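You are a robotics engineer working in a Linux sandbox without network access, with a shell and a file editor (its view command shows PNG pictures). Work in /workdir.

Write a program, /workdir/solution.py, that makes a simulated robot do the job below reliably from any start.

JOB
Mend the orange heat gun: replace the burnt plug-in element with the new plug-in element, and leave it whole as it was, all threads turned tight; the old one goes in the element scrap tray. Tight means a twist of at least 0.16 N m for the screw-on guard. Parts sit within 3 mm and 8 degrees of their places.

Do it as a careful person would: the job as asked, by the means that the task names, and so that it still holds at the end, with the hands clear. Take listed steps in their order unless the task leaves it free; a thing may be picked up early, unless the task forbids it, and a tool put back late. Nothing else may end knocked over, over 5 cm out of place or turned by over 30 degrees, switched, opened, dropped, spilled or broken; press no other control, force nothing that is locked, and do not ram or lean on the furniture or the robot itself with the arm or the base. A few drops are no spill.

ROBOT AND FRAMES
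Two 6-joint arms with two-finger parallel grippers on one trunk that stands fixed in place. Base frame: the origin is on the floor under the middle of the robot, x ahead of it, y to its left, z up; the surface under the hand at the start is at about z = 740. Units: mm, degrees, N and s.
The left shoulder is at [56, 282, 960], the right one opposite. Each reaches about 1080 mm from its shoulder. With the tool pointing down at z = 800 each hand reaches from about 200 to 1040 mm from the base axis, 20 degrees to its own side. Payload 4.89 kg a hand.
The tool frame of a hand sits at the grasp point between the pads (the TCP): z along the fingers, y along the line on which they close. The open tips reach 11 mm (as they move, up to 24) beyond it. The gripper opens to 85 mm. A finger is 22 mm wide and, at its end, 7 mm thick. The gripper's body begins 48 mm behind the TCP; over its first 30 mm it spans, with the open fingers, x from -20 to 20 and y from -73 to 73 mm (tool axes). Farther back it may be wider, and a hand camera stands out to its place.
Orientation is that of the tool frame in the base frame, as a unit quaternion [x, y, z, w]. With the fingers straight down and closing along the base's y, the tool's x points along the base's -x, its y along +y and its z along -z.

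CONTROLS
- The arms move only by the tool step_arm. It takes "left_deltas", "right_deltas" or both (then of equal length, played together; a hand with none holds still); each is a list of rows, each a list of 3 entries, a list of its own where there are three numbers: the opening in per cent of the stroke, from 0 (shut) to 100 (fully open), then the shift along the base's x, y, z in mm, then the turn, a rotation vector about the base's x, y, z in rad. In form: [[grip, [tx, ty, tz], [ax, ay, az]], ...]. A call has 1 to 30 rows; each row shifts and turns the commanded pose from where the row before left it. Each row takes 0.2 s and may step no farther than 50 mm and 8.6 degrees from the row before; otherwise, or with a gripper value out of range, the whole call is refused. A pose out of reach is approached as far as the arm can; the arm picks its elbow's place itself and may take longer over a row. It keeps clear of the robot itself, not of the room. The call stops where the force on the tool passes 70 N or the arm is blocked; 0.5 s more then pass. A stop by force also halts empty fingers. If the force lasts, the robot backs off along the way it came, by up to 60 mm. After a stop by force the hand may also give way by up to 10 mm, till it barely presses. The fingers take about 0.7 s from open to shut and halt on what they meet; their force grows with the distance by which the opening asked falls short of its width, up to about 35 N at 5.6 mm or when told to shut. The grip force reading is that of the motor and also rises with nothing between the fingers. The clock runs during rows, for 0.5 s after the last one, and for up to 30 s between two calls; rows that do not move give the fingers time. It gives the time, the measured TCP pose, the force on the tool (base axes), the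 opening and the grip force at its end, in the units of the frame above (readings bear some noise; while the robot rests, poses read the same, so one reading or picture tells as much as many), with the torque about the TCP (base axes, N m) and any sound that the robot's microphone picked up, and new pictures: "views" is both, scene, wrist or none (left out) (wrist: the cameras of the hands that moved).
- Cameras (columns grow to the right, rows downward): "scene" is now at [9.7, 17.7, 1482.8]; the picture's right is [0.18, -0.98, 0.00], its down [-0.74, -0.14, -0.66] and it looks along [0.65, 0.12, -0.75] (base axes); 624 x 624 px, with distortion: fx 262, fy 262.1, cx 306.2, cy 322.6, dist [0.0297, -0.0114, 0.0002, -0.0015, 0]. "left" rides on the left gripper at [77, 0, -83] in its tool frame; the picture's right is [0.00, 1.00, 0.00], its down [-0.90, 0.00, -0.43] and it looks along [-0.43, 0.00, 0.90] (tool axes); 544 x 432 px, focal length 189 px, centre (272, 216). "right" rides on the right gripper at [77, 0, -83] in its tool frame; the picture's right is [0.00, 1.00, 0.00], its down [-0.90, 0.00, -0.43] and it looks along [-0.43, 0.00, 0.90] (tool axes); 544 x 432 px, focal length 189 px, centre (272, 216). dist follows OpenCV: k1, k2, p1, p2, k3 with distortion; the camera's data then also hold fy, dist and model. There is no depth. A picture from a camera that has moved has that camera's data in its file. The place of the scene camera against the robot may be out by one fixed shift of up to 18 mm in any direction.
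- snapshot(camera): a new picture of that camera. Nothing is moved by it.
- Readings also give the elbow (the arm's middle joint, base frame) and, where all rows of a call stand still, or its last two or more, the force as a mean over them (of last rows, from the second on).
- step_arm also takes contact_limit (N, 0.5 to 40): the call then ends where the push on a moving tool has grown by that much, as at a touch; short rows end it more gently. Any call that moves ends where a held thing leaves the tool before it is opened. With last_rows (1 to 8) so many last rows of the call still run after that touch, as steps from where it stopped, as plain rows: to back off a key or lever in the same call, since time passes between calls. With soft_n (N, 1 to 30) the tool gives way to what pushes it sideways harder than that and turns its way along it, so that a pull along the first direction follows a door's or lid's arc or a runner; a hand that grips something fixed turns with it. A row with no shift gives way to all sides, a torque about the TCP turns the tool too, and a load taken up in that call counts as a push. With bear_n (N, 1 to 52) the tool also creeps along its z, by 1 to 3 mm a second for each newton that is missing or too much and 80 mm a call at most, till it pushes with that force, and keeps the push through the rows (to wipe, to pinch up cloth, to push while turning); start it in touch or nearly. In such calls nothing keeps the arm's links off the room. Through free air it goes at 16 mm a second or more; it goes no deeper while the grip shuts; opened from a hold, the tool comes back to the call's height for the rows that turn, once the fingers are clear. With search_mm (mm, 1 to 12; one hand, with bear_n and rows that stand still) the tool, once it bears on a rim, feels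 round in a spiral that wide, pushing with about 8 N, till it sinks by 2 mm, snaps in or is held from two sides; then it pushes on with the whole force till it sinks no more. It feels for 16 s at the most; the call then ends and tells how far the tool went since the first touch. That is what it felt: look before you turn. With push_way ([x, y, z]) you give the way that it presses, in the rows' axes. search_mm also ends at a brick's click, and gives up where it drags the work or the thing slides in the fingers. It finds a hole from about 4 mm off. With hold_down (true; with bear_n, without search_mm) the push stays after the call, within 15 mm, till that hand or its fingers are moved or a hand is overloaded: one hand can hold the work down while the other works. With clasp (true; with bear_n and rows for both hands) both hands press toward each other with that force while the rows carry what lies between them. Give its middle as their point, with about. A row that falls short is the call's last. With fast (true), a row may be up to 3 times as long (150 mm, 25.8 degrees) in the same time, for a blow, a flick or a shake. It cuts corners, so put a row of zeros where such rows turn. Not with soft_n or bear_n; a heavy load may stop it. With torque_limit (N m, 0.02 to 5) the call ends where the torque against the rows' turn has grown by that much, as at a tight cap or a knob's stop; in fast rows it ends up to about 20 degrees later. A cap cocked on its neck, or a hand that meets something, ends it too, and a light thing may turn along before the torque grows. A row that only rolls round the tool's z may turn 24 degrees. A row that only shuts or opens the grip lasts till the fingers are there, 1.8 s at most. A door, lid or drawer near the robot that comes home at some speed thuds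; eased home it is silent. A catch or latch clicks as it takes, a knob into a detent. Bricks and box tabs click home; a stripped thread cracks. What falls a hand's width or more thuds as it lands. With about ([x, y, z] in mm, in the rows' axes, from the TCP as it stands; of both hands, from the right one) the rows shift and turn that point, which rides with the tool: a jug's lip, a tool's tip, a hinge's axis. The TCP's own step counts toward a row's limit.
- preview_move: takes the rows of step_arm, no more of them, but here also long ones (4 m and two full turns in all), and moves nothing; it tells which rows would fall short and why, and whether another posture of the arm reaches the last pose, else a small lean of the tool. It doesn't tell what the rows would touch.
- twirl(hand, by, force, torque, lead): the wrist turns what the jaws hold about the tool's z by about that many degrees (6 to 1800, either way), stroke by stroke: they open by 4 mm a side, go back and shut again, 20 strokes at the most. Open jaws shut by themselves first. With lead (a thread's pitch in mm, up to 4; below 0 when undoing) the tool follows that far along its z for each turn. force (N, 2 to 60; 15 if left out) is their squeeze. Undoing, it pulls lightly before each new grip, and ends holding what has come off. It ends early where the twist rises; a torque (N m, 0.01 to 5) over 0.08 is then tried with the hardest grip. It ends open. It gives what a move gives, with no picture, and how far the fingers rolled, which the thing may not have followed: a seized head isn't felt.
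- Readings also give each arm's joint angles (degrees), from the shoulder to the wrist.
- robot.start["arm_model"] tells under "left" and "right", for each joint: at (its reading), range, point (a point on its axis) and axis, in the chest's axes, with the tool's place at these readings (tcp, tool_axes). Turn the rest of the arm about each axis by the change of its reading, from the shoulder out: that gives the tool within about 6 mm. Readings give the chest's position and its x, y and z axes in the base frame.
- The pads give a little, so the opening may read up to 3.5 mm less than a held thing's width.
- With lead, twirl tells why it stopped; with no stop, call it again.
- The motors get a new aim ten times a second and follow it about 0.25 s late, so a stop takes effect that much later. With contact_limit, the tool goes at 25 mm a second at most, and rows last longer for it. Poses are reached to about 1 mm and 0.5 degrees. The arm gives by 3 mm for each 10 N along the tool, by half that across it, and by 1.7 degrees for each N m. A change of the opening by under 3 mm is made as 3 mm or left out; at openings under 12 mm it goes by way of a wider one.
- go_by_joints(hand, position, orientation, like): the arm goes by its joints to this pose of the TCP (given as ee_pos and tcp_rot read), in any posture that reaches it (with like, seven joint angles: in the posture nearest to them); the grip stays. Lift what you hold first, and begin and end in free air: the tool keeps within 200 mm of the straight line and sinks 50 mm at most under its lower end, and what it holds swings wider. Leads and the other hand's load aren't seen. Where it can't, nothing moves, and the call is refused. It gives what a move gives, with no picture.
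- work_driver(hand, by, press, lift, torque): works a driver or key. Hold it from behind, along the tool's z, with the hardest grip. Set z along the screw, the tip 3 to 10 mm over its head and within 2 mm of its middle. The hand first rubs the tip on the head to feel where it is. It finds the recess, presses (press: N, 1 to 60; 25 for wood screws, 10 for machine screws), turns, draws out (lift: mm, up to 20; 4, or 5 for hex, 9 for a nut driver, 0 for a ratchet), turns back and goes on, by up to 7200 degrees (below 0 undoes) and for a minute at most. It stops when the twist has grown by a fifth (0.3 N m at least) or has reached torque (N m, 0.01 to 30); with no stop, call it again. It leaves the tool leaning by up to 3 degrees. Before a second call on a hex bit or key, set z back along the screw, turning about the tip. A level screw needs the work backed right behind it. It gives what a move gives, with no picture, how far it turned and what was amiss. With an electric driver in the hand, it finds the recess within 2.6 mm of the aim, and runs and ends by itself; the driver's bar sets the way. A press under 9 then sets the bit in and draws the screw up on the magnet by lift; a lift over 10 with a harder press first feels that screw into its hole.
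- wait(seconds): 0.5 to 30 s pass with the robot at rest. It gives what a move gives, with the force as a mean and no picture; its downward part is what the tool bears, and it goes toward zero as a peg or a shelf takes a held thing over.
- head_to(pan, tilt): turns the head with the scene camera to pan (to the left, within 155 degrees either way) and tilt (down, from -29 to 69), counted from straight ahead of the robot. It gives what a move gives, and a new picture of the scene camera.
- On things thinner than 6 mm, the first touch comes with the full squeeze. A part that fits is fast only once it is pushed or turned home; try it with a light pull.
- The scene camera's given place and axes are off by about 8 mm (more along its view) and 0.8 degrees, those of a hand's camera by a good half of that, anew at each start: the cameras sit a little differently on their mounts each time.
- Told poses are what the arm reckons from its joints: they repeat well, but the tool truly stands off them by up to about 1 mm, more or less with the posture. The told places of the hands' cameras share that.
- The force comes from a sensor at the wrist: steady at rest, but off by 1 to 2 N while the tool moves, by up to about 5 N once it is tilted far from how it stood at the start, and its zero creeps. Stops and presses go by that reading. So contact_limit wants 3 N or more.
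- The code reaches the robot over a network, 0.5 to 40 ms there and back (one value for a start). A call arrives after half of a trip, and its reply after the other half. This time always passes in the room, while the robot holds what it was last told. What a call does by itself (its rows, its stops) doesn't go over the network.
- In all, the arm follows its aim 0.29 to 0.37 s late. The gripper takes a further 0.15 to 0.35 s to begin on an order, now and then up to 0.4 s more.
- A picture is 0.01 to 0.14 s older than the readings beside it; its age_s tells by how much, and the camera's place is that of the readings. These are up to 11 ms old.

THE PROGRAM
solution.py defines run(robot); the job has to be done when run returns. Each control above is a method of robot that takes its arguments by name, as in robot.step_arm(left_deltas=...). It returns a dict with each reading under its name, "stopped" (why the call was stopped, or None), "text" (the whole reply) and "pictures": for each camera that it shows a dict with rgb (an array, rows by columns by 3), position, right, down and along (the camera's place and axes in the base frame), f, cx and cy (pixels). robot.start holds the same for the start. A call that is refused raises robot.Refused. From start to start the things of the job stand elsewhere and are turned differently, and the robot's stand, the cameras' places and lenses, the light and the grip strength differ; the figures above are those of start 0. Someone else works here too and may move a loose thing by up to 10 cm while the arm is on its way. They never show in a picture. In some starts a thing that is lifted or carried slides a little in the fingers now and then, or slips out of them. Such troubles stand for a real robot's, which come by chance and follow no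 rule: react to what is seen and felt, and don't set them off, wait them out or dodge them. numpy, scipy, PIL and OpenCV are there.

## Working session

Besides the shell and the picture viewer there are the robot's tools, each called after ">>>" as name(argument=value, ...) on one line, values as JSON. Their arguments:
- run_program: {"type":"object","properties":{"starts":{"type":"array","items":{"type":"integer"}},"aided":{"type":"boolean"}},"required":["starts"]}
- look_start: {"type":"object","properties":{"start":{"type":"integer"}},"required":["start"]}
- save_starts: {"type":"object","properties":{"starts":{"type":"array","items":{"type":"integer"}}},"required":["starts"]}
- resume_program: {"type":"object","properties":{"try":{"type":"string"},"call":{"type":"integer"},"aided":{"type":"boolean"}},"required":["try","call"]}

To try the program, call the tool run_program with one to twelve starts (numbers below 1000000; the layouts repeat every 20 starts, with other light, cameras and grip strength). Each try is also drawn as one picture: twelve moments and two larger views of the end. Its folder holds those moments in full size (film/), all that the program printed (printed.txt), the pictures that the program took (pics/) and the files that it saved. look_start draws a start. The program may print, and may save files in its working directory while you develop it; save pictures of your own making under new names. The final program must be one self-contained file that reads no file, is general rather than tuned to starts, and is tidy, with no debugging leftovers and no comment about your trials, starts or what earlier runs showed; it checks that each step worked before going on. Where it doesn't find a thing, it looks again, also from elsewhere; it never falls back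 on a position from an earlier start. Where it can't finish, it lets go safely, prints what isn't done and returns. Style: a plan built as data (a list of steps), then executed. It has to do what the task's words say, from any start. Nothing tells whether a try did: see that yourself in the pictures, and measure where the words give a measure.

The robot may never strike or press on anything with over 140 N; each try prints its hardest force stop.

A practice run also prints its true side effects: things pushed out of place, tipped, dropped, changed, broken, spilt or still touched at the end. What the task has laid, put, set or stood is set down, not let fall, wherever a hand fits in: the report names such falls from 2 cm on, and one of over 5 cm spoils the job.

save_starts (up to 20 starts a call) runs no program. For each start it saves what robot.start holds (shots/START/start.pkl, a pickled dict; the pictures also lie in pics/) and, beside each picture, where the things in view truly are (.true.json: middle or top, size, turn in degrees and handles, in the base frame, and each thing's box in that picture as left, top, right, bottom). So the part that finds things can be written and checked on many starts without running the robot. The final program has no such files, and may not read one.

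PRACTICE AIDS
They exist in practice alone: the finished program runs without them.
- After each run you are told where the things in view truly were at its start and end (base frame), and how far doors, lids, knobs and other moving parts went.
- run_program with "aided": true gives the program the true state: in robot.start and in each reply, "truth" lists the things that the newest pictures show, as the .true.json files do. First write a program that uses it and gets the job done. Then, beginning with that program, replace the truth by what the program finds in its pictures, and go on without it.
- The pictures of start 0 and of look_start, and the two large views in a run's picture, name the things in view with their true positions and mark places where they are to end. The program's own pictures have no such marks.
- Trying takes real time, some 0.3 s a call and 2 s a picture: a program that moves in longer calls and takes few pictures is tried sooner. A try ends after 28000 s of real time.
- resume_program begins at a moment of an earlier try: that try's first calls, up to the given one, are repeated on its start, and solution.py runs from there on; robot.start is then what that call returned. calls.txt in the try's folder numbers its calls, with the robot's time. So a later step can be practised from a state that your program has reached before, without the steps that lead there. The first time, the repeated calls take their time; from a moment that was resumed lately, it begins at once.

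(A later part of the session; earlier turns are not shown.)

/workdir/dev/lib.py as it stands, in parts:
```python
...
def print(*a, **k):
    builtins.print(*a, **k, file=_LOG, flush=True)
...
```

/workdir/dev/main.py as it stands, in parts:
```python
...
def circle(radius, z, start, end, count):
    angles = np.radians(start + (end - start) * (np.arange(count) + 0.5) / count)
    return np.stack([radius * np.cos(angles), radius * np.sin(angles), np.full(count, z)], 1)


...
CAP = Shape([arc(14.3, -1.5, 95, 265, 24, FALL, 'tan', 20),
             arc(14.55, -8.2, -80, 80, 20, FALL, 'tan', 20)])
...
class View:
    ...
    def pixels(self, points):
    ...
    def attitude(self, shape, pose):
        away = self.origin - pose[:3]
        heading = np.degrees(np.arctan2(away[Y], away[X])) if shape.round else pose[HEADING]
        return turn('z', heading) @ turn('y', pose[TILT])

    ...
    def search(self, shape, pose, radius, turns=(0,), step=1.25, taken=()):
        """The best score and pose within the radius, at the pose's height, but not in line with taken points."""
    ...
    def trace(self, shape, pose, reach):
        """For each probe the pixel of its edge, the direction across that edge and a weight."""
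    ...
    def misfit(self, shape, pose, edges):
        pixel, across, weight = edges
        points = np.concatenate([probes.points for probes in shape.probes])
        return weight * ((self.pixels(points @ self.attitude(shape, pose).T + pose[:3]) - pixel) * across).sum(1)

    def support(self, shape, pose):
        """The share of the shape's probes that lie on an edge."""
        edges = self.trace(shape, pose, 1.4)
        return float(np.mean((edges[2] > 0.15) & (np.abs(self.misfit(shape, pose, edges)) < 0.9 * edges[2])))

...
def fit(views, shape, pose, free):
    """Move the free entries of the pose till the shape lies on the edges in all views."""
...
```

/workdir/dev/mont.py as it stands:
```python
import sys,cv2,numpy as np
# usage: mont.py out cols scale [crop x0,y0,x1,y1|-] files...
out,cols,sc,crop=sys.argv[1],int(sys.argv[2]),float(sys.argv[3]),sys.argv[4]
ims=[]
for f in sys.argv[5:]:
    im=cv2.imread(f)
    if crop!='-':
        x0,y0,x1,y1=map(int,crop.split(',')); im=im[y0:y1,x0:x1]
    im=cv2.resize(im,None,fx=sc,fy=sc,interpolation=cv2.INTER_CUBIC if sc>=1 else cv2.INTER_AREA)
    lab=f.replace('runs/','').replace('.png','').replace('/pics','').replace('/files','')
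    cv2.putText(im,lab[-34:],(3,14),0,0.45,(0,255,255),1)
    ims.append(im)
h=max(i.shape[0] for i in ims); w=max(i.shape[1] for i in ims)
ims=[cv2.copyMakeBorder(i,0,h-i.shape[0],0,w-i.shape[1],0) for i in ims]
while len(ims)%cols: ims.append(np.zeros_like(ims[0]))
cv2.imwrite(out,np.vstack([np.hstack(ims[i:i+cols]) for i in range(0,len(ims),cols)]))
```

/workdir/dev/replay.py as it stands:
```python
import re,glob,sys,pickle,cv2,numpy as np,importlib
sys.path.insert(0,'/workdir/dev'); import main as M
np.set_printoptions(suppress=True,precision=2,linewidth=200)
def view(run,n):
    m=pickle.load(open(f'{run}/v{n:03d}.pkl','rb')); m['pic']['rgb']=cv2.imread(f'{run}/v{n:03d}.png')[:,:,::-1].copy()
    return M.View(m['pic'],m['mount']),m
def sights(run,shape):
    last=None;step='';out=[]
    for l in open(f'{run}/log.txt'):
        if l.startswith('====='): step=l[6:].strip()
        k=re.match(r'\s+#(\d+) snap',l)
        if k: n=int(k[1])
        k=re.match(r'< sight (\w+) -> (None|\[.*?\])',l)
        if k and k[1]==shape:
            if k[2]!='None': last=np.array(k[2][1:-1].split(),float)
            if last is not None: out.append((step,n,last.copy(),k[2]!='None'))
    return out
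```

```bash
cd /workdir; echo ---7; sed -n '/TEST DROP/,$p' runs/061_start7/log.txt | grep -v "snapshot\|preview" | cut -c1-200 | tail -32; echo ---16;  sed -n '/TEST DROP/,$p' runs/061_start16/log.txt | grep -E "^<|^>|TEST" | cut -c1-170 | head -50
```

```text
---7
  #198 [318] r step_ p=[454.2 -170.0 1085.0] h=-82.7 z=[0.1 -0.2] j7=-81.5 f=[-1.3 0.5 -0.5] w=85.3 e=[-0.1 0.5 -0.0][-0.2 -0.1 -0.5] 
  #199 [320] r step_ p=[454.3 -169.8 926.6] h=-82.7 z=[0.1 -0.2] j7=-81.5 f=[-1.2 0.4 0.1] w=85.3 e=[0.0 0.7 0.6][-0.2 -0.1 -0.5] 
< sight gfoot -> None
  #205 [322] r step_ p=[453.9 -170.3 1085.1] h=-82.1 z=[0.1 -0.2] j7=-82.0 f=[-1.1 0.1 0.1] w=85.3 e=[-0.4 0.0 0.1][-0.2 -0.1 0.2] 
  #207 [324] r step_ p=[343.6 -80.2 1085.2] h=-82.1 z=[0.1 -0.2] j7=-65.1 f=[-0.8 0.9 -0.5] w=85.3 e=[-0.7 0.3 0.2][-0.2 -0.1 0.1] 
  #208 [326] r step_ p=[344.2 -80.0 926.0] h=-82.1 z=[-0.0 0.2] j7=-65.4 f=[-0.9 0.2 -0.5] w=85.3 e=[-0.1 0.5 -0.0][0.2 0.0 0.1] 
< sight gfoot -> None
< seek gfoot -> None
> find_lying guard [ 454.3 -80.5 1040.6]
  #214 [328] r step_ p=[343.6 -80.2 1085.0] h=-82.1 z=[-0.0 0.2] j7=-65.4 f=[-1.1 1.6 -0.3] w=85.3 e=[-0.7 0.2 -0.0][0.1 0.0 0.1] 
  #216 [330] r step_ p=[453.8 -10.3 1085.6] h=-82.1 z=[-0.0 0.2] j7=-65.3 f=[0.0 0.8 -0.3] w=85.3 e=[-0.5 0.2 0.6][0.2 0.0 0.1] 
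  #222 [334] r step_ p=[400.2 345.9 1084.7] h=-82.1 z=[-0.0 0.2] j7=-41.0 f=[-0.5 0.5 -0.4] w=85.3 e=[-0.7 0.3 -0.3][0.2 0.0 0.1] 
  #223 [336] r step_ p=[400.9 345.9 931.4] h=-82.1 z=[-0.0 0.2] j7=-41.0 f=[-0.3 0.6 0.4] w=85.3 e=[0.0 0.3 0.4][0.2 0.0 0.1] 
< search_colours side_gua -> (0.93 [446.58 257.1 740. 336. 0. ])
< look_down_on guard -> (0.93 [446.58 257.1 740. 336. 0. ]) T[guard [433, 261, 767] top 795 yaw -105 tilt 0]
< find_lying guard -> [446.58 257.1 740. 336. 0. ] T[guard [433, 261, 767] top 795 yaw -105 tilt 0]
> stand_up guard [446.58 257.1 740. 336. 0. ]
< free_spot guard -> [ 401.8 -214.69 796.01 -82.22 0. ] T[guard [433, 261, 767] top 795 yaw -105 tilt 0]
> take_fallen guard [446.58 257.1 740. 336. 0. ] 28 [336. 516.]
  #226 [338] r step_ p=[400.1 345.8 1085.5] h=-82.1 z=[-0.0 0.2] j7=-41.0 f=[0.1 1.0 -1.0] w=78.4 e=[-0.8 0.1 0.5][0.1 0.0 0.1] 
  #228 [340] r step_ p=[400.3 345.8 1084.8] h=155.6 z=[-0.1 0.2] j7=81.2 f=[-0.8 0.6 -1.2] w=78.4 e=[-0.4 0.1 -0.3][0.2 0.1 -0.3] 
  #229 [342] r step_ p=[446.8 258.4 1085.6] h=155.8 z=[-0.2 0.0] j7=74.6 f=[-1.5 1.0 0.2] w=78.4 e=[-0.5 -0.3 0.6][0.0 0.2 -0.2] 
  #230 [344] r step_ p=[446.9 258.9 838.7] h=155.8 z=[-0.1 0.0] j7=74.7 f=[-0.7 1.0 -0.8] w=78.4 e=[-0.4 0.2 -0.3][0.0 0.1 -0.2] 
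  #231 [347] r step_* p=[446.9 259.1 769.0] h=155.8 z=[-0.1 0.0] j7=74.7 f=[-1.3 0.3 -0.5] w=78.4 e=[-0.4 0.4 -0.0][0.0 0.1 -0.2] 
  #232 [349] r step_ p=[447.4 259.9 776.8] h=155.8 z=[-0.2 0.3] j7=74.6 f=[1.5 1.6 4.2] w=50.8 ## stops so far: 1, the hardest at 70 N | stopped in row 1 (right hand): the force on the tool passed its
  #233 [350] r step_ p=[446.8 259.5 795.7] h=155.8 z=[-0.1 -0.3] j7=74.7 f=[-0.6 0.3 -1.0] w=50.8 e=[-0.6 -0.4 -1.1][-0.3 0.1 0.0] ## stops so far: 1, the hardest at 70 N
  #234 [352] r step_* p=[446.8 259.3 776.9] h=155.8 z=[-0.0 -0.2] j7=74.7 f=[-0.6 0.7 0.2] w=50.8 ## stops so far: 1, the hardest at 70 N | stopped in row 2 (right hand): TOUCH
  #235 [353] r step_ p=[446.8 259.3 776.9] h=155.8 z=[-0.0 -0.2] j7=74.7 f=[-0.9 0.5 -0.7] w=84.8 e=[0.0 0.0 0.0][-0.0 0.0 -0.0] ## stops so far: 1, the hardest at 70 N
  #237 [356] r step_ p=[446.3 259.1 1084.6] h=155.8 z=[-0.0 -0.2] j7=74.7 f=[-1.3 0.2 -0.2] w=84.8 e=[-0.5 -0.2 -0.4][-0.0 0.0 -0.0] ## stops so far: 1, the hardest at 70 N
  #239 [358] r step_ p=[447.0 259.3 1084.6] h=-82.1 z=[-0.4 -0.1] j7=-47.3 f=[-0.6 0.1 -0.7] w=84.8 e=[0.3 0.1 -0.3][0.1 0.4 0.1] ## stops so far: 1, the hardest at 70 N
  #240 [361] r step_ p=[454.7 -130.8 1124.6] h=-82.3 z=[-0.3 0.3] j7=-77.5 f=[-1.5 1.2 0.1] w=84.8 e=[0.2 -0.0 -0.4][0.3 0.3 -0.1] ## stops so far: 1, the hardest at 70 N
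FINAL T[nozzle [420, -81, 769] top 798 yaw -90 tilt 0] T[guard [434, 265, 767] top 795 yaw -104 tilt 0] T[tube [601, 70, 931] top 980 yaw -90 tilt 0] T[sleeve [601, 70, 902] top 920 yaw -90 tilt 0] T[
---16
TEST DROP burnt element 391.6284396360276 285.91393295862235
> find_dropped burnt element
> retrieve burnt element [ 550.1 18.8 1040.7]
> seek cap [550.1 18.8 831.26 -82.64 0. ] 150 ([780.21 -1.87 834.26] [780.21 -1.87 809.26] [780.21 -1.87 784.26] [476.39 98.49 799.26] [476.39 98.49 774.26] [476.39 98.49
< sight cap -> None
< sight cap -> None
< sight cap -> None
< sight cap -> None
< sight cap -> None
< seek cap -> None
> find_lying burnt element [ 550.1 18.8 1040.7]
< search_colours side_bur -> (0.93 [399.34 231.84 740. 280. 0. ])
< look_down_on burnt element -> (0.93 [399.34 231.84 740. 280. 0. ]) T[burnt [395, 259, 755] top 776 yaw -178 tilt 91]
< find_lying burnt element -> [399.34 231.84 740. 280. 0. ] T[burnt [395, 259, 755] top 776 yaw -178 tilt 91]
> stand_up burnt element [399.34 231.84 740. 280. 0. ]
< free_spot burnt element -> [ 440.17 -262.28 831.26 -82.64 0. ] T[burnt [395, 259, 755] top 776 yaw -178 tilt 91]
> take_fallen burnt element [399.34 231.84 740. 280. 0. ] 15 [280. 460.]
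< take_fallen burnt element -> 460.00 T[burnt [394, 259, 878] top 898 yaw -171 tilt 91]
< search_colours side_bur -> (1.00 [ 433.27 -262.48 740. 272. 0. ])
< look_down_on burnt element -> (1.00 [ 433.27 -262.48 740. 272. 0. ]) T[burnt [432, -234, 755] top 774 yaw 5 tilt 91]
> take_fallen burnt element [ 433.27 -262.48 740. 272. 0. ] 15 (272.00) 38
< take_fallen burnt element -> 272.00 T[burnt [432, -234, 878] top 897 yaw 5 tilt 91]
< stand_up burnt element -> None T[burnt [439, -247, 785] top 830 yaw 101 tilt 0]
> seek cap [ 440.6 -261.9 831.26 -82.64 0. ] 150 ([780.21 -1.87 834.26] [780.21 -1.87 809.26] [780.21 -1.87 784.26] [476.39 98.49 799.26] [476.39 98.49 774.26] [476.39 98
< sight cap -> [ 439.68 -249.62 831.26 -82.64 0. ] support 0.93
< seek cap -> [ 439.68 -249.62 831.26 -82.64 0. ]
< retrieve burnt element -> [ 439.68 -249.62 831.26 -82.64 0. ] T[burnt [439, -247, 785] top 830 yaw 101 tilt 0]
< find_dropped burnt element -> None T[burnt [439, -247, 785] top 830 yaw 101 tilt 0]
> pick_up burnt element
< grip_heading burnt element -> -82.64 T[burnt [439, -247, 785] top 830 yaw 101 tilt 0]
< sight cap -> [ 439.43 -248.65 831.26 -82.64 0. ] support 0.52
< locate burnt element -> [ 439.43 -248.65 831.26 -82.64 0. ] T[burnt [439, -247, 785] top 830 yaw 101 tilt 0]
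< grip_heading burnt element -> -82.64 T[burnt [439, -247, 785] top 830 yaw 101 tilt 0]
> grasp burnt element [ 439.43 -248.65 831.26 -82.64 0. ] -82.64
< sight cap -> None
< grasp burnt element -> False T[burnt [439, -247, 785] top 830 yaw 101 tilt 0]
< grip_heading burnt element -> -82.64 T[burnt [439, -247, 785] top 830 yaw 101 tilt 0]
< sight cap -> [ 439.57 -249.09 831.26 -82.64 0. ] support 0.52
< locate burnt element -> [ 439.57 -249.09 831.26 -82.64 0. ] T[burnt [439, -247, 785] top 830 yaw 101 tilt 0]
< grip_heading burnt element -> -82.64 T[burnt [439, -247, 785] top 830 yaw 101 tilt 0]
> grasp burnt element [ 439.57 -249.09 831.26 -82.64 0. ] -82.64
< sight cap -> None
< grasp burnt element -> False T[burnt [439, -247, 785] top 830 yaw 101 tilt 0]
< grip_heading burnt element -> -82.64 T[burnt [439, -247, 785] top 830 yaw 101 tilt 0]
< sight cap -> None
> retrieve burnt element [ 439.57 -249.09 831.26 -82.64 0. ]
> seek cap [ 439.57 -249.09 831.26 -82.64 0. ] 150 ([780.21 -1.87 834.26] [780.21 -1.87 809.26] [780.21 -1.87 784.26] [476.39 98.49 799.26] [476.39 98.49 774.26] [476.39 
< sight cap -> [ 439.97 -249.52 831.26 -82.64 0. ] support 0.93
< seek cap -> [ 439.97 -249.52 831.26 -82.64 0. ]
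< retrieve burnt element -> [ 439.97 -249.52 831.26 -82.64 0. ] T[burnt [439, -247, 785] top 830 yaw 101 tilt 0]
```

```bash
cd /workdir; echo ---90; sed -n '/TEST DROP/,$p' runs/061_start90/log.txt | grep -E "^<|^>|TEST|thud|left the" | grep -v "sight.*None\|search_colours" | cut -c1-190 | head -24
```

```text
---90
TEST DROP nozzle 334.17037367346194 174.64892481089566
> find_dropped nozzle
> retrieve nozzle [ 498.9 -80.1 1040.3]
> seek slot [498.9 -80.1 798. -82.55 0. ] 150 ([ 728.94 -100.79 833. ] [ 728.94 -100.79 808. ] [ 728.94 -100.79 783. ] [648.81 69.31 830. ] [648.81 69.31 855. ] [648.81 69.31 880. ] [648.81 
< sight slot -> [ 568.74 -204.56 798. -109.23 0. ] support 0.68
< sight slot -> [ 560.17 -212.19 798. -110.34 0. ] support 0.57
< sight slot -> [ 581. -200.75 798. -109.28 0. ] support 0.58
< seek slot -> None
> seek nfoot [498.9 -80.1 798. -82.55 0. ] 150 ([ 728.94 -100.79 833. ] [ 728.94 -100.79 808. ] [ 728.94 -100.79 783. ] [648.81 69.31 830. ] [648.81 69.31 855. ] [648.81 69.31 880. ] [648.81
< seek nfoot -> None
> find_lying nozzle [ 498.9 -80.1 1040.3]
< look_down_on nozzle -> (0.92 [294.52 138.78 740. 216. 0. ]) T[nozzle [283, 128, 754] top 785 yaw -47 tilt 114]
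< find_lying nozzle -> [294.52 138.78 740. 216. 0. ] T[nozzle [283, 128, 754] top 785 yaw -47 tilt 114]
> stand_up nozzle [294.52 138.78 740. 216. 0. ]
< free_spot nozzle -> [414.26 54.16 798. -82.55 0. ] T[nozzle [283, 128, 754] top 785 yaw -47 tilt 114]
> take_fallen nozzle [294.52 138.78 740. 216. 0. ] 22 [216. 396.]
< take_fallen nozzle -> 216.00 T[nozzle [284, 130, 878] top 910 yaw -52 tilt 113]
  #198 [233] r step_ p=[385.1 74.6 1083.1] h=-103.2 z=[-0.3 0.4] j7=-33.4 f=[0.1 -0.4 0.0] w=0.0 ## heard: thud | stopped in row 6 (right hand): the held thing left the tool; the commanded p
> seek slot [385.1 74.6 798. -82.55 0. ] 150 ([ 728.94 -100.79 833. ] [ 728.94 -100.79 808. ] [ 728.94 -100.79 783. ] [648.81 69.31 830. ] [648.81 69.31 855. ] [648.81 69.31 880. ] [648.81 6
  #203 [234] r step_ p=[384.8 74.7 1084.5] h=-82.6 z=[0.1 0.1] j7=-53.9 f=[0.0 -0.2 0.2] w=85.3 e=[-0.3 0.1 0.5][0.1 -0.1 -0.1] ## heard: thud
< seek slot -> None
> seek nfoot [385.1 74.6 798. -82.55 0. ] 150 ([ 728.94 -100.79 833. ] [ 728.94 -100.79 808. ] [ 728.94 -100.79 783. ] [648.81 69.31 830. ] [648.81 69.31 855. ] [648.81 69.31 880. ] [648.81 
< seek nfoot -> None
> find_lying nozzle [ 385.1 74.6 1083.1]
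```

```bash
cd /workdir; for f in $(grep -l "^> take_fallen nozzle" runs/0[3-6]*/log.txt); do echo "== $f"; awk '/^> take_fallen nozzle/{on=1; n=0; printf "TF:"} on&&/r step_/{match($0,/p=\[[^]]*\]/); p=substr($0,RSTART+3,RLENGTH-4); split(p,a," "); match($0,/w=[0-9.]*/); w=substr($0,RSTART+2,RLENGTH-2); if (w<55) {printf " z%s/w%s%s", a[3], w, ($0~/left the tool/?"LOST":""); n++} else if (n>0) {on=0; print ""}}' $f; done; grep -n "snapshot" runs/061_start16/log.txt | tail -12 | tr '\n' ' '
```

```text
== runs/058_start82/log.txt
TF:== runs/058_start83/log.txt
TF: z769.1/w42.5 z892.7/w42.5 z1085.8/w42.5 z1085.8/w42.5 z891.9/w42.5 z768.8/w42.5
TF: z769.0/w41.7 z892.0/w41.7 z891.7/w41.7 z891.9/w41.7 z760.9/w41.7
== runs/061_start90/log.txt
TF: z767.0/w43.6 z890.0/w43.6 z1083.9/w43.6 z1083.1/w0.0LOST
343:  #313 snapshot 349:  #321 snapshot 355:  #324 snapshot 361:  #332 snapshot 367:  #335 snapshot 373:  #343 snapshot 379:  #346 snapshot 385:  #354 snapshot 391:  #357 snapshot 397:  #365 snapshot 403:  #368 snapshot 409:  #376 snapshot 
```

```bash
cd /workdir; for f in $(grep -l "stand_up nozzle" runs/0[3-6]*/log.txt); do echo "== $f"; awk '/^> stand_up nozzle/{on=1; printf "SU:"} /^< stand_up|^> seek/{if(on)print ""; on=0} on&&/r step_/{match($0,/p=\[[^]]*\]/); p=substr($0,RSTART+3,RLENGTH-4); split(p,a," "); match($0,/w=[0-9.]*/); w=substr($0,RSTART+2,RLENGTH-2); if (w<55) {printf " z%d/w%s%s", a[3], w, ($0~/left the tool/?"LOST":"")} }' $f; done; R=runs/061_start16; python3 dev/mont.py pics/cap16.png 2 4 192,90,352,270 $R/v368.png $R/v376.png; grep -B3 -A1 "#368 snap\|#376 snap" $R/log.txt | cut -c1-150
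```

```text
== runs/033_start0/log.txt
SU: z768/w44.4 z891/w44.4 z1062/w44.4 z1062/w44.4 z1062/w44.4 z807/w44.4 z768/w44.4 z767/w43.0 z891/w43.0 z890/w43.0 z890/w43.0 z800/w31.8LOST
== runs/033_start10/log.txt
SU: z769/w43.2 z891/w43.2 z1063/w43.2 z1062/w43.2 z1062/w43.2 z809/w43.2 z768/w43.2 z769/w42.9 z892/w42.9 z892/w42.9 z892/w42.9 z802/w42.9 z763/w42.9
== runs/033_start4/log.txt
SU: z769/w43.5 z892/w43.5 z1062/w43.5 z1062/w43.5 z808/w43.5 z769/w43.5 z768/w42.9 z891/w42.9 z890/w42.9 z892/w42.9 z801/w42.9 z762/w42.9
== runs/058_start82/log.txt
SU:== runs/058_start83/log.txt
SU: z769/w42.5 z892/w42.5 z1085/w42.5 z1085/w42.5 z891/w42.5 z768/w42.5 z769/w41.7 z892/w41.7 z891/w41.7 z891/w41.7 z760/w41.7
== runs/061_start90/log.txt
SU: z767/w43.6 z890/w43.6 z1083/w43.6 z1083/w0.0LOST
< retrieve burnt element -> [ 439.98 -249.72 831.26 -82.64 0. ] T[burnt [439, -247, 785] top 830 yaw 101 tilt 0]
< grip_heading burnt element -> -82.64 T[burnt [439, -247, 785] top 830 yaw 101 tilt 0]
  #367 [485] r step_ p=[440.0 -250.0 869.6] h=-82.7 z=[-1.5 11.9] j7=-99.7 f=[-0.6 0.5 -0.2] w=53.1 e=[0.0 -0.3 0.3][0.1 -0.0 -0.1] 
  #368 snapshot
< sight cap -> None
--
> seek cap [ 439.98 -249.72 831.26 -82.64 0. ] 150 ([780.21 -1.87 834.26] [780.21 -1.87 809.26] [780.21 -1.87 784.26] [476.39 98.49 799.26] [476.39 98
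  #373 [486] r step_ p=[439.9 -249.8 961.4] h=-82.3 z=[-1.6 11.8] j7=-100.1 f=[-0.3 0.8 -1.1] w=85.1 e=[-0.1 -0.0 0.1][0.0 0.0 0.4] 
  #375 [487] r step_ p=[439.9 -249.8 961.3] h=-82.3 z=[-1.6 11.8] j7=-100.2 f=[-0.9 0.9 -1.0] w=85.1 e=[-0.1 -0.1 0.0][0.0 0.0 0.4] 
  #376 snapshot
< sight cap -> [ 439.93 -249.91 831.26 -82.64 0. ] support 0.91
```

View /workdir/pics/cap16.png

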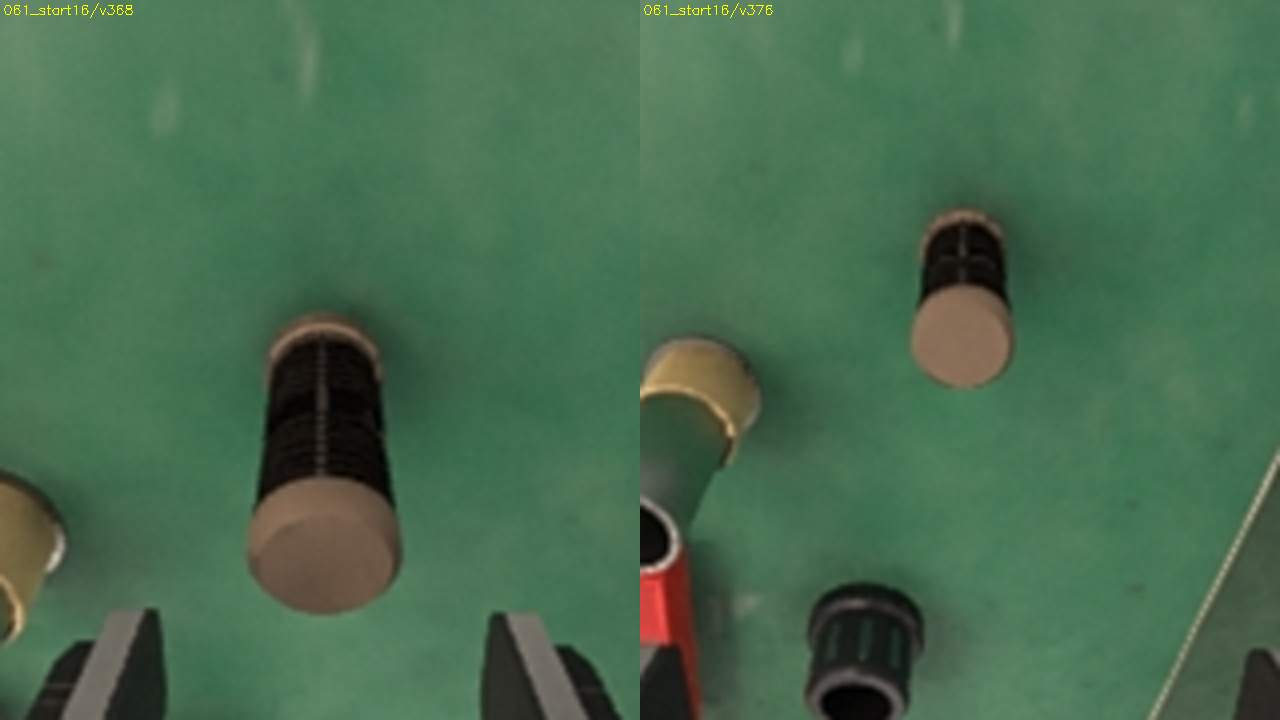

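```bash
cd /workdir; cat > dev/t24.py <<'E'
from replay import *
run='runs/061_start16'
v,m=view(run,368); g=np.array([439.98,-249.72,831.26,-82.6,0])
s,p=v.search(M.CAP,g,25); print(s,p); p=M.fit([v],M.CAP,p,(0,1)); print(p,v.support(M.CAP,p))
e=v.trace(M.CAP,p,1.4); print(e[2].round(1)); print((v.misfit(M.CAP,p,e)/np.maximum(e[2],1e-3)).round(1))
q=M.fit([v],M.CAP,p,(0,1,2)); print(q,v.support(M.CAP,q))
im=cv2.resize(np.clip(v.layers['tan']*1.6,0,255).astype(np.uint8),None,fx=8,fy=8,interpolation=cv2.INTER_CUBIC); im=cv2.cvtColor(im,cv2.COLOR_GRAY2BGR)
pts=np.concatenate([pr.points for pr in M.CAP.probes])@v.attitude(M.CAP,p).T+p[:3]
for x,y in v.pixels(pts): cv2.circle(im,(int((x+.5)*8),int((y+.5)*8)),2,(0,0,255),-1)
cv2.imwrite('pics/cap16b.png',im[190*8:260*8,235*8:310*8])
E
PYTHONPATH=dev python3 dev/t24.py
```

```text
Traceback (most recent call last):
  File "/workdir/dev/t24.py", line 1, in <module>
    from replay import *
  File "/workdir/dev/replay.py", line 1, in <module>
    import re,glob,sys,pickle,cv2,numpy as np,importlib
ModuleNotFoundError: No module named 'cv2'
```

View /workdir/pics/cap16b.png

```text
The path /workdir/pics/cap16b.png does not exist. Please provide a valid path.
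```

```bash
cd /workdir; cp dev/main.py dev/main_v12.py; cp dev/main.py solution.py; wc -l dev/main.py; sed -n 1,420p dev/main.py
```

```text
1380 dev/main.py
"""Replace the burnt plug-in element of the orange heat gun.

The left hand holds the gun by its handle. The right hand takes off the nozzle, the guard and
the outlet tube with its sleeve, swaps the element and builds the hot end up again. Every part
is measured with the right hand's camera just before it is gripped or built upon.

Lengths are in mm, angles in degrees. The pose of a thing is [x, y, z, heading, tilt].
"""
import re
from contextlib import suppress
from dataclasses import dataclass

import cv2
import numpy as np
from scipy.optimize import least_squares
from scipy.spatial.transform import Rotation

BENCH = 740.0           # height of the work surface
STROKE = 85.0           # widest opening of the jaws
HOVER = 38.0            # height of the TCP over a thing while it is measured
CLEARANCE = 60.0        # gap under a carried part, which may slide down in the fingers
FINGERTIPS = 24.0       # how far they reach beyond the TCP
LOWEST = 27.0           # least height of the TCP over the bench at which the fingers can shut
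GOOD_MATCH = 0.8        # score at which a lying part is taken for found
FAIR_MATCH = 0.68       # score that will do where there is no better find
GUARD_PITCH = 2.0
GUARD_TURNS = 3.0
GUARD_TORQUE = 0.3      # N m, well over the 0.16 that counts as tight
UP = np.array([0.0, 0.0, 1.0])
X, Y, Z, HEADING, TILT = range(5)


class Trouble(Exception):
    """A step did not work."""


class Dropped(Trouble):
    """The part is no longer in the hand."""


class OutOfReach(Trouble):
    """The hand fell short of its aim."""


def turn(axis, degrees):
    return Rotation.from_euler(axis, degrees, degrees=True).as_matrix()


def tool(heading, lean=0.0):
    """Fingers down, with the camera toward the heading and the wrist leaning the same way."""
    return turn('z', heading) @ turn('y', lean) @ np.diag([1.0, -1.0, -1.0])


def spin_between(first, second):
    return Rotation.from_matrix(second @ first.T).as_rotvec()


def fold(angle, period):
    return (angle + period / 2) % period - period / 2


def suits_wrist(heading):
    """With the camera pointing away from the robot, the right wrist would be at its stop."""
    return abs(fold(heading - 205, 360)) <= 115


def distance(a, b):
    return float(np.hypot(a[X] - b[X], a[Y] - b[Y]))


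# ---------------------------------------------------------------- what the things look like

RISE, FALL, RIDGE = (-1, 0, 1), (1, 0, -1), (-0.5, 1, -0.5)


@dataclass
class Probes:
    """Points of a model; at each, three samples along its normal are weighed up."""
    points: np.ndarray
    normals: np.ndarray
    weights: tuple
    layer: str
    contrast: float
    gap: float = 1.2


@dataclass(eq=False)
class Shape:
    probes: list
    round: bool = True      # a round shape is described with its x axis toward the camera


def circle(radius, z, start, end, count):
    angles = np.radians(start + (end - start) * (np.arange(count) + 0.5) / count)
    return np.stack([radius * np.cos(angles), radius * np.sin(angles), np.full(count, z)], 1)


def arc(radius, z, start, end, count, *look):
    return Probes(circle(radius, z, start, end, count), circle(1, 0, start, end, count), *look)


def slot_edge(half_length, half_width, end_count, *look):
    """The slot lies half a facet off the nozzle's heading, so that the pads meet flats."""
    points, normals = [], []
    for side in (1, -1):
        points += [(x, side * half_width, 0) for x in np.linspace(-23, 23, 14)]
        points += [(side * half_length, y * half_width, 0) for y in np.linspace(-0.45, 0.45, end_count)]
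        normals += [(0, side, 0)] * 14 + [(side, 0, 0)] * end_count
    spin = turn('z', -HALF_FACET).T
    return Probes(np.array(points) @ spin, np.array(normals) @ spin, *look)


def coloured(layer, points, expected=True):
    points = np.array(points, float)
    return Probes(points, np.zeros_like(points), (0, 1 if expected else -1, 0), layer, 0.3)


def outline(half_x, half_y, z):
    steps = np.linspace(-1, 1, 5)
    return [(i * half_x, j * half_y, z) for i in steps for j in steps if max(abs(i), abs(j)) == 1]


HALF_FACET = 7.5
SLOT = Shape([slot_edge(25.8, 1.3, 3, RISE, 'light', 15, 1.0),
              slot_edge(28.3, 3.45, 5, FALL, 'light', 15, 1.0)], round=False)
RIM = Shape([arc(16.55, 0, 0, 360, 60, RIDGE, 'light', 6, 1.6)])
BORE = Shape([arc(18.15, 0, 0, 360, 48, RISE, 'light', 6),
              arc(23.8, -1.4, 110, 250, 16, RISE, 'green', 6)])
CAP = Shape([arc(14.3, -1.5, 95, 265, 24, FALL, 'tan', 20),
             arc(14.55, -8.2, -80, 80, 20, FALL, 'tan', 20)])
SOCKET = Shape([arc(11.1, -10, 110, 250, 20, FALL, 'yellow', 8),
                arc(11.1, -2, -70, 70, 20, FALL, 'yellow', 8)])
NOZZLE_FOOT = Shape([arc(19.5, 0, 0, 360, 60, RIDGE, 'light', 6, 1.6)])
GUARD_FOOT = Shape([arc(27.5, 0, 0, 360, 48, RISE, 'light', 6),
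                    arc(31.5, -0.5, 110, 250, 16, RISE, 'green', 6)])

GUN = Shape([coloured('orange', [(0, y, z) for y in (-14, 0, 14, 45) for z in (50, 65, 78)]),
             coloured('dark', [(0, y, z) for y in (-12, 12) for z in (120, 135, 150)]),
             coloured('dark', [(0, y, 45) for y in (115, 130, 145)]),
             coloured('rust', [(-51, y, 8) for y in range(-50, 180, 22)]),
             coloured('rust', [(-72, y, 0) for y in range(-50, 180, 32)], False),
             coloured('rust', [(x, y, 0) for x in (-50, -20) for y in (-76, 202)], False)], round=False)
SPARE = Shape([coloured('white', circle(6, 91, 0, 360, 7)),
               coloured('white', circle(24, 5, -110, 110, 6)),
               coloured('backdrop', circle(46, 0, -130, 130, 8)),
               coloured('backdrop', [*circle(30, 91, 80, 280, 6), (0, -26, 65), (0, 26, 65)]),
               coloured('white', [(0, 0, 62)], False)])
SLEEVE = Shape([coloured('mica', circle(21, z, -40, 40, 5)) for z in (-6, -12, -18)])
TRAY = Shape([coloured('red', outline(69, 54, 33) + outline(30, 25, 33)),
              coloured('red', outline(83, 68, 28), False)], round=False)


@dataclass(frozen=True)
class Side:
    """A part lying on the bench. The shape's origin is under its grip point, x is toward its top."""
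    shape: Shape
    tilt: float     # of its axis, from upright
    rest: float     # the grip point, over the bench


def side(tilt, rest, sections, *marks):
    """Sections are (x, half width) from foot to top; the marks tell the ends apart."""
    (foot, _), (top, _) = sections[0], sections[-1]
    inside = [(x, y * half, rest) for x, half in sections for y in (-0.5, 0, 0.5)]
    around = ([(x, y * (half + 6), rest) for x, half in sections for y in (-1, 1)]
              + [(x, y, rest) for x in (foot - 13, top + 13) for y in (-8, 0, 8)])
    probes = [coloured('backdrop', inside, False), coloured('backdrop', around), *marks]
    return Side(Shape(probes, round=False), tilt, rest)


def band(layer, x, z, expected=True):
    return coloured(layer, [(x, y, z) for y in (-7, -2, 2, 7)], expected)


@dataclass(frozen=True)
class Part:
    name: str
    shape: Shape    # what its top looks like
    height: float
    seat: float     # its foot over the bench when it is built in
    below: float    # top of what it goes onto, over the bench
    grip: float     # the TCP over its foot
    width: float    # between the pads
    play: float     # how much higher the hand may be once the part is down on its seat
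    side: Side
    foot: Shape = None      # what it looks like from below, if it is squat enough to land on its head


ELEMENT_SECTIONS = [(-72, 11), (-62, 15), (-45, 15), (-25, 15), (-5, 15), (10, 14)]
NOZZLE_MOUTH = Probes(circle(20, 0, 120, 240, 10) @ turn('y', 114).T + [-10, 0, 27],
                      np.tile([1.0, 0, 0], (10, 1)), RISE, 'light', 25, 3.0)
NOZZLE = Part('nozzle', SLOT, 58, 222, 240, 24, 40.6, 13.5,
              side(114, 22, [(-12, 14), (-1, 20), (12, 20), (22, 21), (31, 22), (37, 23)],
                   NOZZLE_MOUTH, band('dark', -10, 27)),
              NOZZLE_FOOT)
GUARD = Part('guard', BORE, 55, 132, 240, 63, 51.6, 12.0,
             side(98, 28, [(-35, 31), (-26, 31), (-12, 26), (0, 26), (13, 25)],
                  coloured('dark', [(x, y, 31) for x in (-36, -33, -30, -27) for y in (-28, -26, 26, 28)]),
                  coloured('backdrop', [(x, y, 26) for x in range(-16, 20, 5) for y in (-28, 28)])),
             GUARD_FOOT)
TUBE = Part('outlet tube', RIM, 98, 142, 222, 73, 36.0, 46.0,
            side(94, 19, [(-71, 23), (-55, 21), (-40, 21), (-20, 18), (0, 18), (19, 18)],
                 band('mica', -62, 24), band('mica', -47, 24), band('mica', 0, 24, False)))
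BURNT = Part('burnt element', CAP, 90, 132, 142, 83, 29.0, 6.5,
             side(91, 15, ELEMENT_SECTIONS,
                  band('dark', -61, 20, False), band('dark', -30, 20), band('dark', -2, 20)))
NEW = Part('new element', CAP, 90, 132, 142, 83, 29.0, 6.5,
           side(91, 15, ELEMENT_SECTIONS,
                band('white', -61, 20), band('white', 11, 20), band('white', -2, 20, False)))
SLEEVE_TOP = 180.0
HOLDER_FLOOR = 3.0
TRAY_FLOOR = 4.0
HANDLE = (70.0, 75.0, 48.7)     # where it is held: out from the barrel, over the bench, width
HANDLE_OPENING = 72.0

# Upright cylinders (x, y, radius, top) round the gun with its stand, and round the left hand on its handle.
GUN_BULK = [(0, 0, 32, 290), (0, 0, 52, 75)] + [(0, y, 32, 110) for y in (40, 80, 120, 160)]
LEFT_HAND_BULK = [(-40, 102, 32, 600), (40, 102, 32, 600)] + [(0, y, 48, 600) for y in (140, 190, 240)]


def underside(opening):
    """Points on the lowest faces of the hand, in the tool's frame."""
    fingers = [(x, side * (opening / 2 + out), z) for x in (-12, 0, 12) for side in (1, -1)
               for out, z in ((0, 20), (8, 20), (22, -20))]
    knuckles = [(x, y, -45) for x in (-20, 0, 20) for y in np.linspace(-73, 73, 11)]
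    camera = [(x, y, -65) for x in (40, 60, 80, 100) for y in (-25, 0, 25)]
    return np.array(fingers + knuckles + camera + [(-42, y, -90) for y in (-25, 0, 25)])


# ---------------------------------------------------------------- seeing

class View:
    """A picture, with its camera's pose corrected by a mount error (shift, turn)."""

    def __init__(self, picture, mount=np.zeros(6)):
        self.picture = picture
        self.remount(mount)
        rgb = cv2.GaussianBlur(np.asarray(picture['rgb'], np.float32), (0, 0), 0.6)
        red, green, blue = cv2.split(rgb)
        hue, saturation, value = cv2.split(cv2.cvtColor(rgb / 255, cv2.COLOR_RGB2HSV))
        hue = (hue + 90) % 360 - 90
        bench = (hue > 85) & (hue < 185) & (saturation > 0.14) & (value > 0.06)
        level = np.median(value[bench]) if bench.sum() > 500 else np.median(value)
        colours = {
            'bench': bench,
            'red': (hue > -15) & (hue < 7.5) & (saturation > 0.45) & (value > 0.12),
            'rust': (hue >= 7.5) & (hue < 32) & (saturation > 0.4),
            'orange': (hue > 13) & (hue < 32) & (saturation > 0.6) & (value > 0.9 * level),
            'white': (saturation < 0.42) & (value > 1.15 * level) & ~bench,
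            'mica': (hue > 25) & (hue < 65) & (saturation > 0.28) & (value > 0.8 * level),
            'dark': (value < 0.75 * level) & ((saturation < 0.5) | (value < 0.1))}
        colours['backdrop'] = bench | colours['red']
        self.layers = {name: 2 * mask.astype(np.float32) - 1 for name, mask in colours.items()}
        self.layers.update(light=(red + green + blue) / 3, yellow=(red + green) / 2 - blue,
                           green=green - (red + blue) / 2, tan=np.minimum.reduce([red, 1.25 * green, 1.6 * blue]))

    def remount(self, mount):
        axes = np.array([self.picture[key] for key in ('right', 'down', 'along')], float)
        self.origin = np.array(self.picture['position'], float) + mount[:3] @ axes
        self.axes = Rotation.from_rotvec(mount[3:], degrees=True).as_matrix() @ axes

    def pixels(self, points):
        picture = self.picture
        local = (points - self.origin) @ self.axes.T
        depth = np.maximum(local[..., 2], 1e-3)
        x, y = local[..., 0] / depth, local[..., 1] / depth
        if picture.get('dist') is not None:
            k1, k2, p1, p2, k3 = picture['dist']
            square = np.minimum(x * x + y * y, 2.5)
            scale = 1 + square * (k1 + square * (k2 + square * k3))
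            x, y = (x * scale + 2 * p1 * x * y + p2 * (square + 2 * x * x),
                    y * scale + 2 * p2 * x * y + p1 * (square + 2 * y * y))
        return np.stack([picture['cx'] + picture['f'] * x,
                         picture['cy'] + picture.get('fy', picture['f']) * y], -1) - 0.5

    def sample(self, layer, points):
        """Values of a layer at a table of points."""
        pixels = np.clip(self.pixels(points), -9, 9999).astype(np.float32)
        return cv2.remap(self.layers[layer], pixels, None, cv2.INTER_LINEAR)

    def attitude(self, shape, pose):
        away = self.origin - pose[:3]
        heading = np.degrees(np.arctan2(away[Y], away[X])) if shape.round else pose[HEADING]
        return turn('z', heading) @ turn('y', pose[TILT])

    def response(self, probes, points, normals):
        return sum(weight * self.sample(probes.layer, points + side * probes.gap * normals)
                   for side, weight in zip((-1, 0, 1), probes.weights) if weight) / probes.contrast

    def scores(self, shape, pose, shifts):
        """How well the shape matches at each of the shifts from the pose, from -1 to 1."""
        attitude = self.attitude(shape, pose).T
        return np.concatenate([
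            np.tanh(self.response(probes, (probes.points @ attitude + pose[:3])[:, None] + shifts,
                                  (probes.normals @ attitude)[:, None]))
            for probes in shape.probes]).mean(0)

    def search(self, shape, pose, radius, turns=(0,), step=1.25, taken=()):
        """The best score and pose within the radius, at the pose's height, but not in line with taken points."""
        grid = np.arange(-(radius // step), radius // step + 1) * step
        shifts = np.array([(x, y, 0) for x in grid for y in grid if np.hypot(x, y) <= radius])
        for point in taken:
            ray = point[:3] - self.origin
            in_line = self.origin + ray * (pose[Z] - self.origin[Z]) / ray[Z]
            shifts = shifts[np.linalg.norm(shifts + pose[:3] - in_line, axis=1) > 18 + 2 * step]
        tiles = np.round(shifts / (64 * step)) @ (1, 1000, 0)
        best = (-1.0, pose)
        for tile in np.unique(tiles):
            middle = shifts[tiles == tile].mean(0)
            local = shifts[tiles == tile] - middle
            for spin in turns:
                trial = pose + [*middle, spin, 0]
                scores = self.scores(shape, trial, local)
                if scores.max() > best[0]:
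                    best = (scores.max(), trial + [*local[scores.argmax()], 0, 0])
        return best

    def search_colours(self, shape, near, radius, turns=(0,), step=6.0):
        """Like search, for a thing on the bench; gives the middle of the best matches."""
        pose = self.search(shape, np.array([near[X], near[Y], BENCH, 0, 0]), radius, turns, step)[1]
        grid = np.linspace(-2.5 * step, 2.5 * step, 15)
        shifts = np.array([(x, y, 0) for x in grid for y in grid])
        scores = self.scores(shape, pose, shifts)
        return scores.max(), pose + [*shifts[scores > scores.max() - 0.04].mean(0), 0, 0]

    def trace(self, shape, pose, reach):
        """For each probe the pixel of its edge, the direction across that edge and a weight."""
        attitude = self.attitude(shape, pose).T
        steps = np.linspace(-reach, reach, 41)
        found = []
        for probes in shape.probes:
            points, normals = probes.points @ attitude + pose[:3], probes.normals @ attitude
            profile = self.response(probes, points[:, None] + steps[:, None] * normals[:, None], normals[:, None])
            profile = cv2.GaussianBlur(profile, (9, 1), 1.5, borderType=cv2.BORDER_REPLICATE)
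            peak = profile.argmax(1)
            weight = np.clip(profile.max(1) - 0.3, 0, 1) * (peak > 0) * (peak < len(steps) - 1)
            edge = points + steps[peak, None] * normals
            pixel = self.pixels(edge)
            along = self.pixels(edge + 0.1 * np.cross(normals, attitude[2])) - pixel
            across = along[:, ::-1] * (1, -1) / np.linalg.norm(along, axis=1, keepdims=True)
            found.append((pixel, across, weight))
        return [np.concatenate(column) for column in zip(*found)]

    def misfit(self, shape, pose, edges):
        pixel, across, weight = edges
        points = np.concatenate([probes.points for probes in shape.probes])
        return weight * ((self.pixels(points @ self.attitude(shape, pose).T + pose[:3]) - pixel) * across).sum(1)

    def support(self, shape, pose):
        """The share of the shape's probes that lie on an edge."""
        edges = self.trace(shape, pose, 1.4)
        return float(np.mean((edges[2] > 0.15) & (np.abs(self.misfit(shape, pose, edges)) < 0.9 * edges[2])))

    def patch(self, point, half_width, half_height):
        size = (2 * half_width + 1, 2 * half_height + 1)
        return cv2.getRectSubPix(self.layers['light'], size, tuple(map(float, self.pixels(point))))


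def solve(residuals, size):
    start = least_squares(residuals, np.zeros(size), loss='soft_l1', f_scale=0.5).x
    return least_squares(residuals, start, loss='cauchy', f_scale=0.4).x


def fit(views, shape, pose, free):
    """Move the free entries of the pose till the shape lies on the edges in all views."""
    moves = np.eye(5)[list(free) + ([] if shape.round else [HEADING])]
    for reach in (2.5, 1.8, 1.4):
        traced = [view.trace(shape, pose, reach) for view in views]

        def residuals(change):
            misfits = [view.misfit(shape, pose + change @ moves, edges) for view, edges in zip(views, traced)]
            return np.concatenate(misfits + [0.03 * change])

        pose = pose + np.clip(solve(residuals, len(moves)), -8, 8) @ moves
    return pose


def fit_mount(sightings, cap):
    """The camera's mount error and the cap's pose that explain all sightings of the cap."""
    spread = np.array([6, 6, 6, 0.5, 0.5, 0.5, 50, 50, 0.7])

    def residuals(values):
        for view, _ in sightings:
            view.remount(values[:6])
        misfits = [view.misfit(CAP, cap + [*values[6:], 0, 0], edges) for view, edges in sightings]
        return np.concatenate(misfits + [0.4 * values / spread])

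    values = solve(residuals, 9)
    residuals(values)
    return values[:6], cap + [*values[6:], 0, 0]


# ---------------------------------------------------------------- moving

class Arm:
    """One arm. Both arms share the newest readings.

    Rows act on the commanded pose, which is not read out; aim and attitude keep count of it.
    """

    def __init__(self, robot, side, readings):
        self.robot, self.side, self.readings = robot, side, readings
        self.opening = STROKE
        self.clicked = False        # the last sound of a push fit was its going home
        self.aim, self.attitude = self.position, self.rotation

    def reading(self, name):
        return np.array(self.readings[f'{self.side}_{name}'], float)

    @property
    def position(self):
        return self.reading('ee_pos')

    @property
    def rotation(self):
        return Rotation.from_quat(self.reading('tcp_rot')).as_matrix()

    @property
    def width(self):
        return float(self.reading('width'))
```

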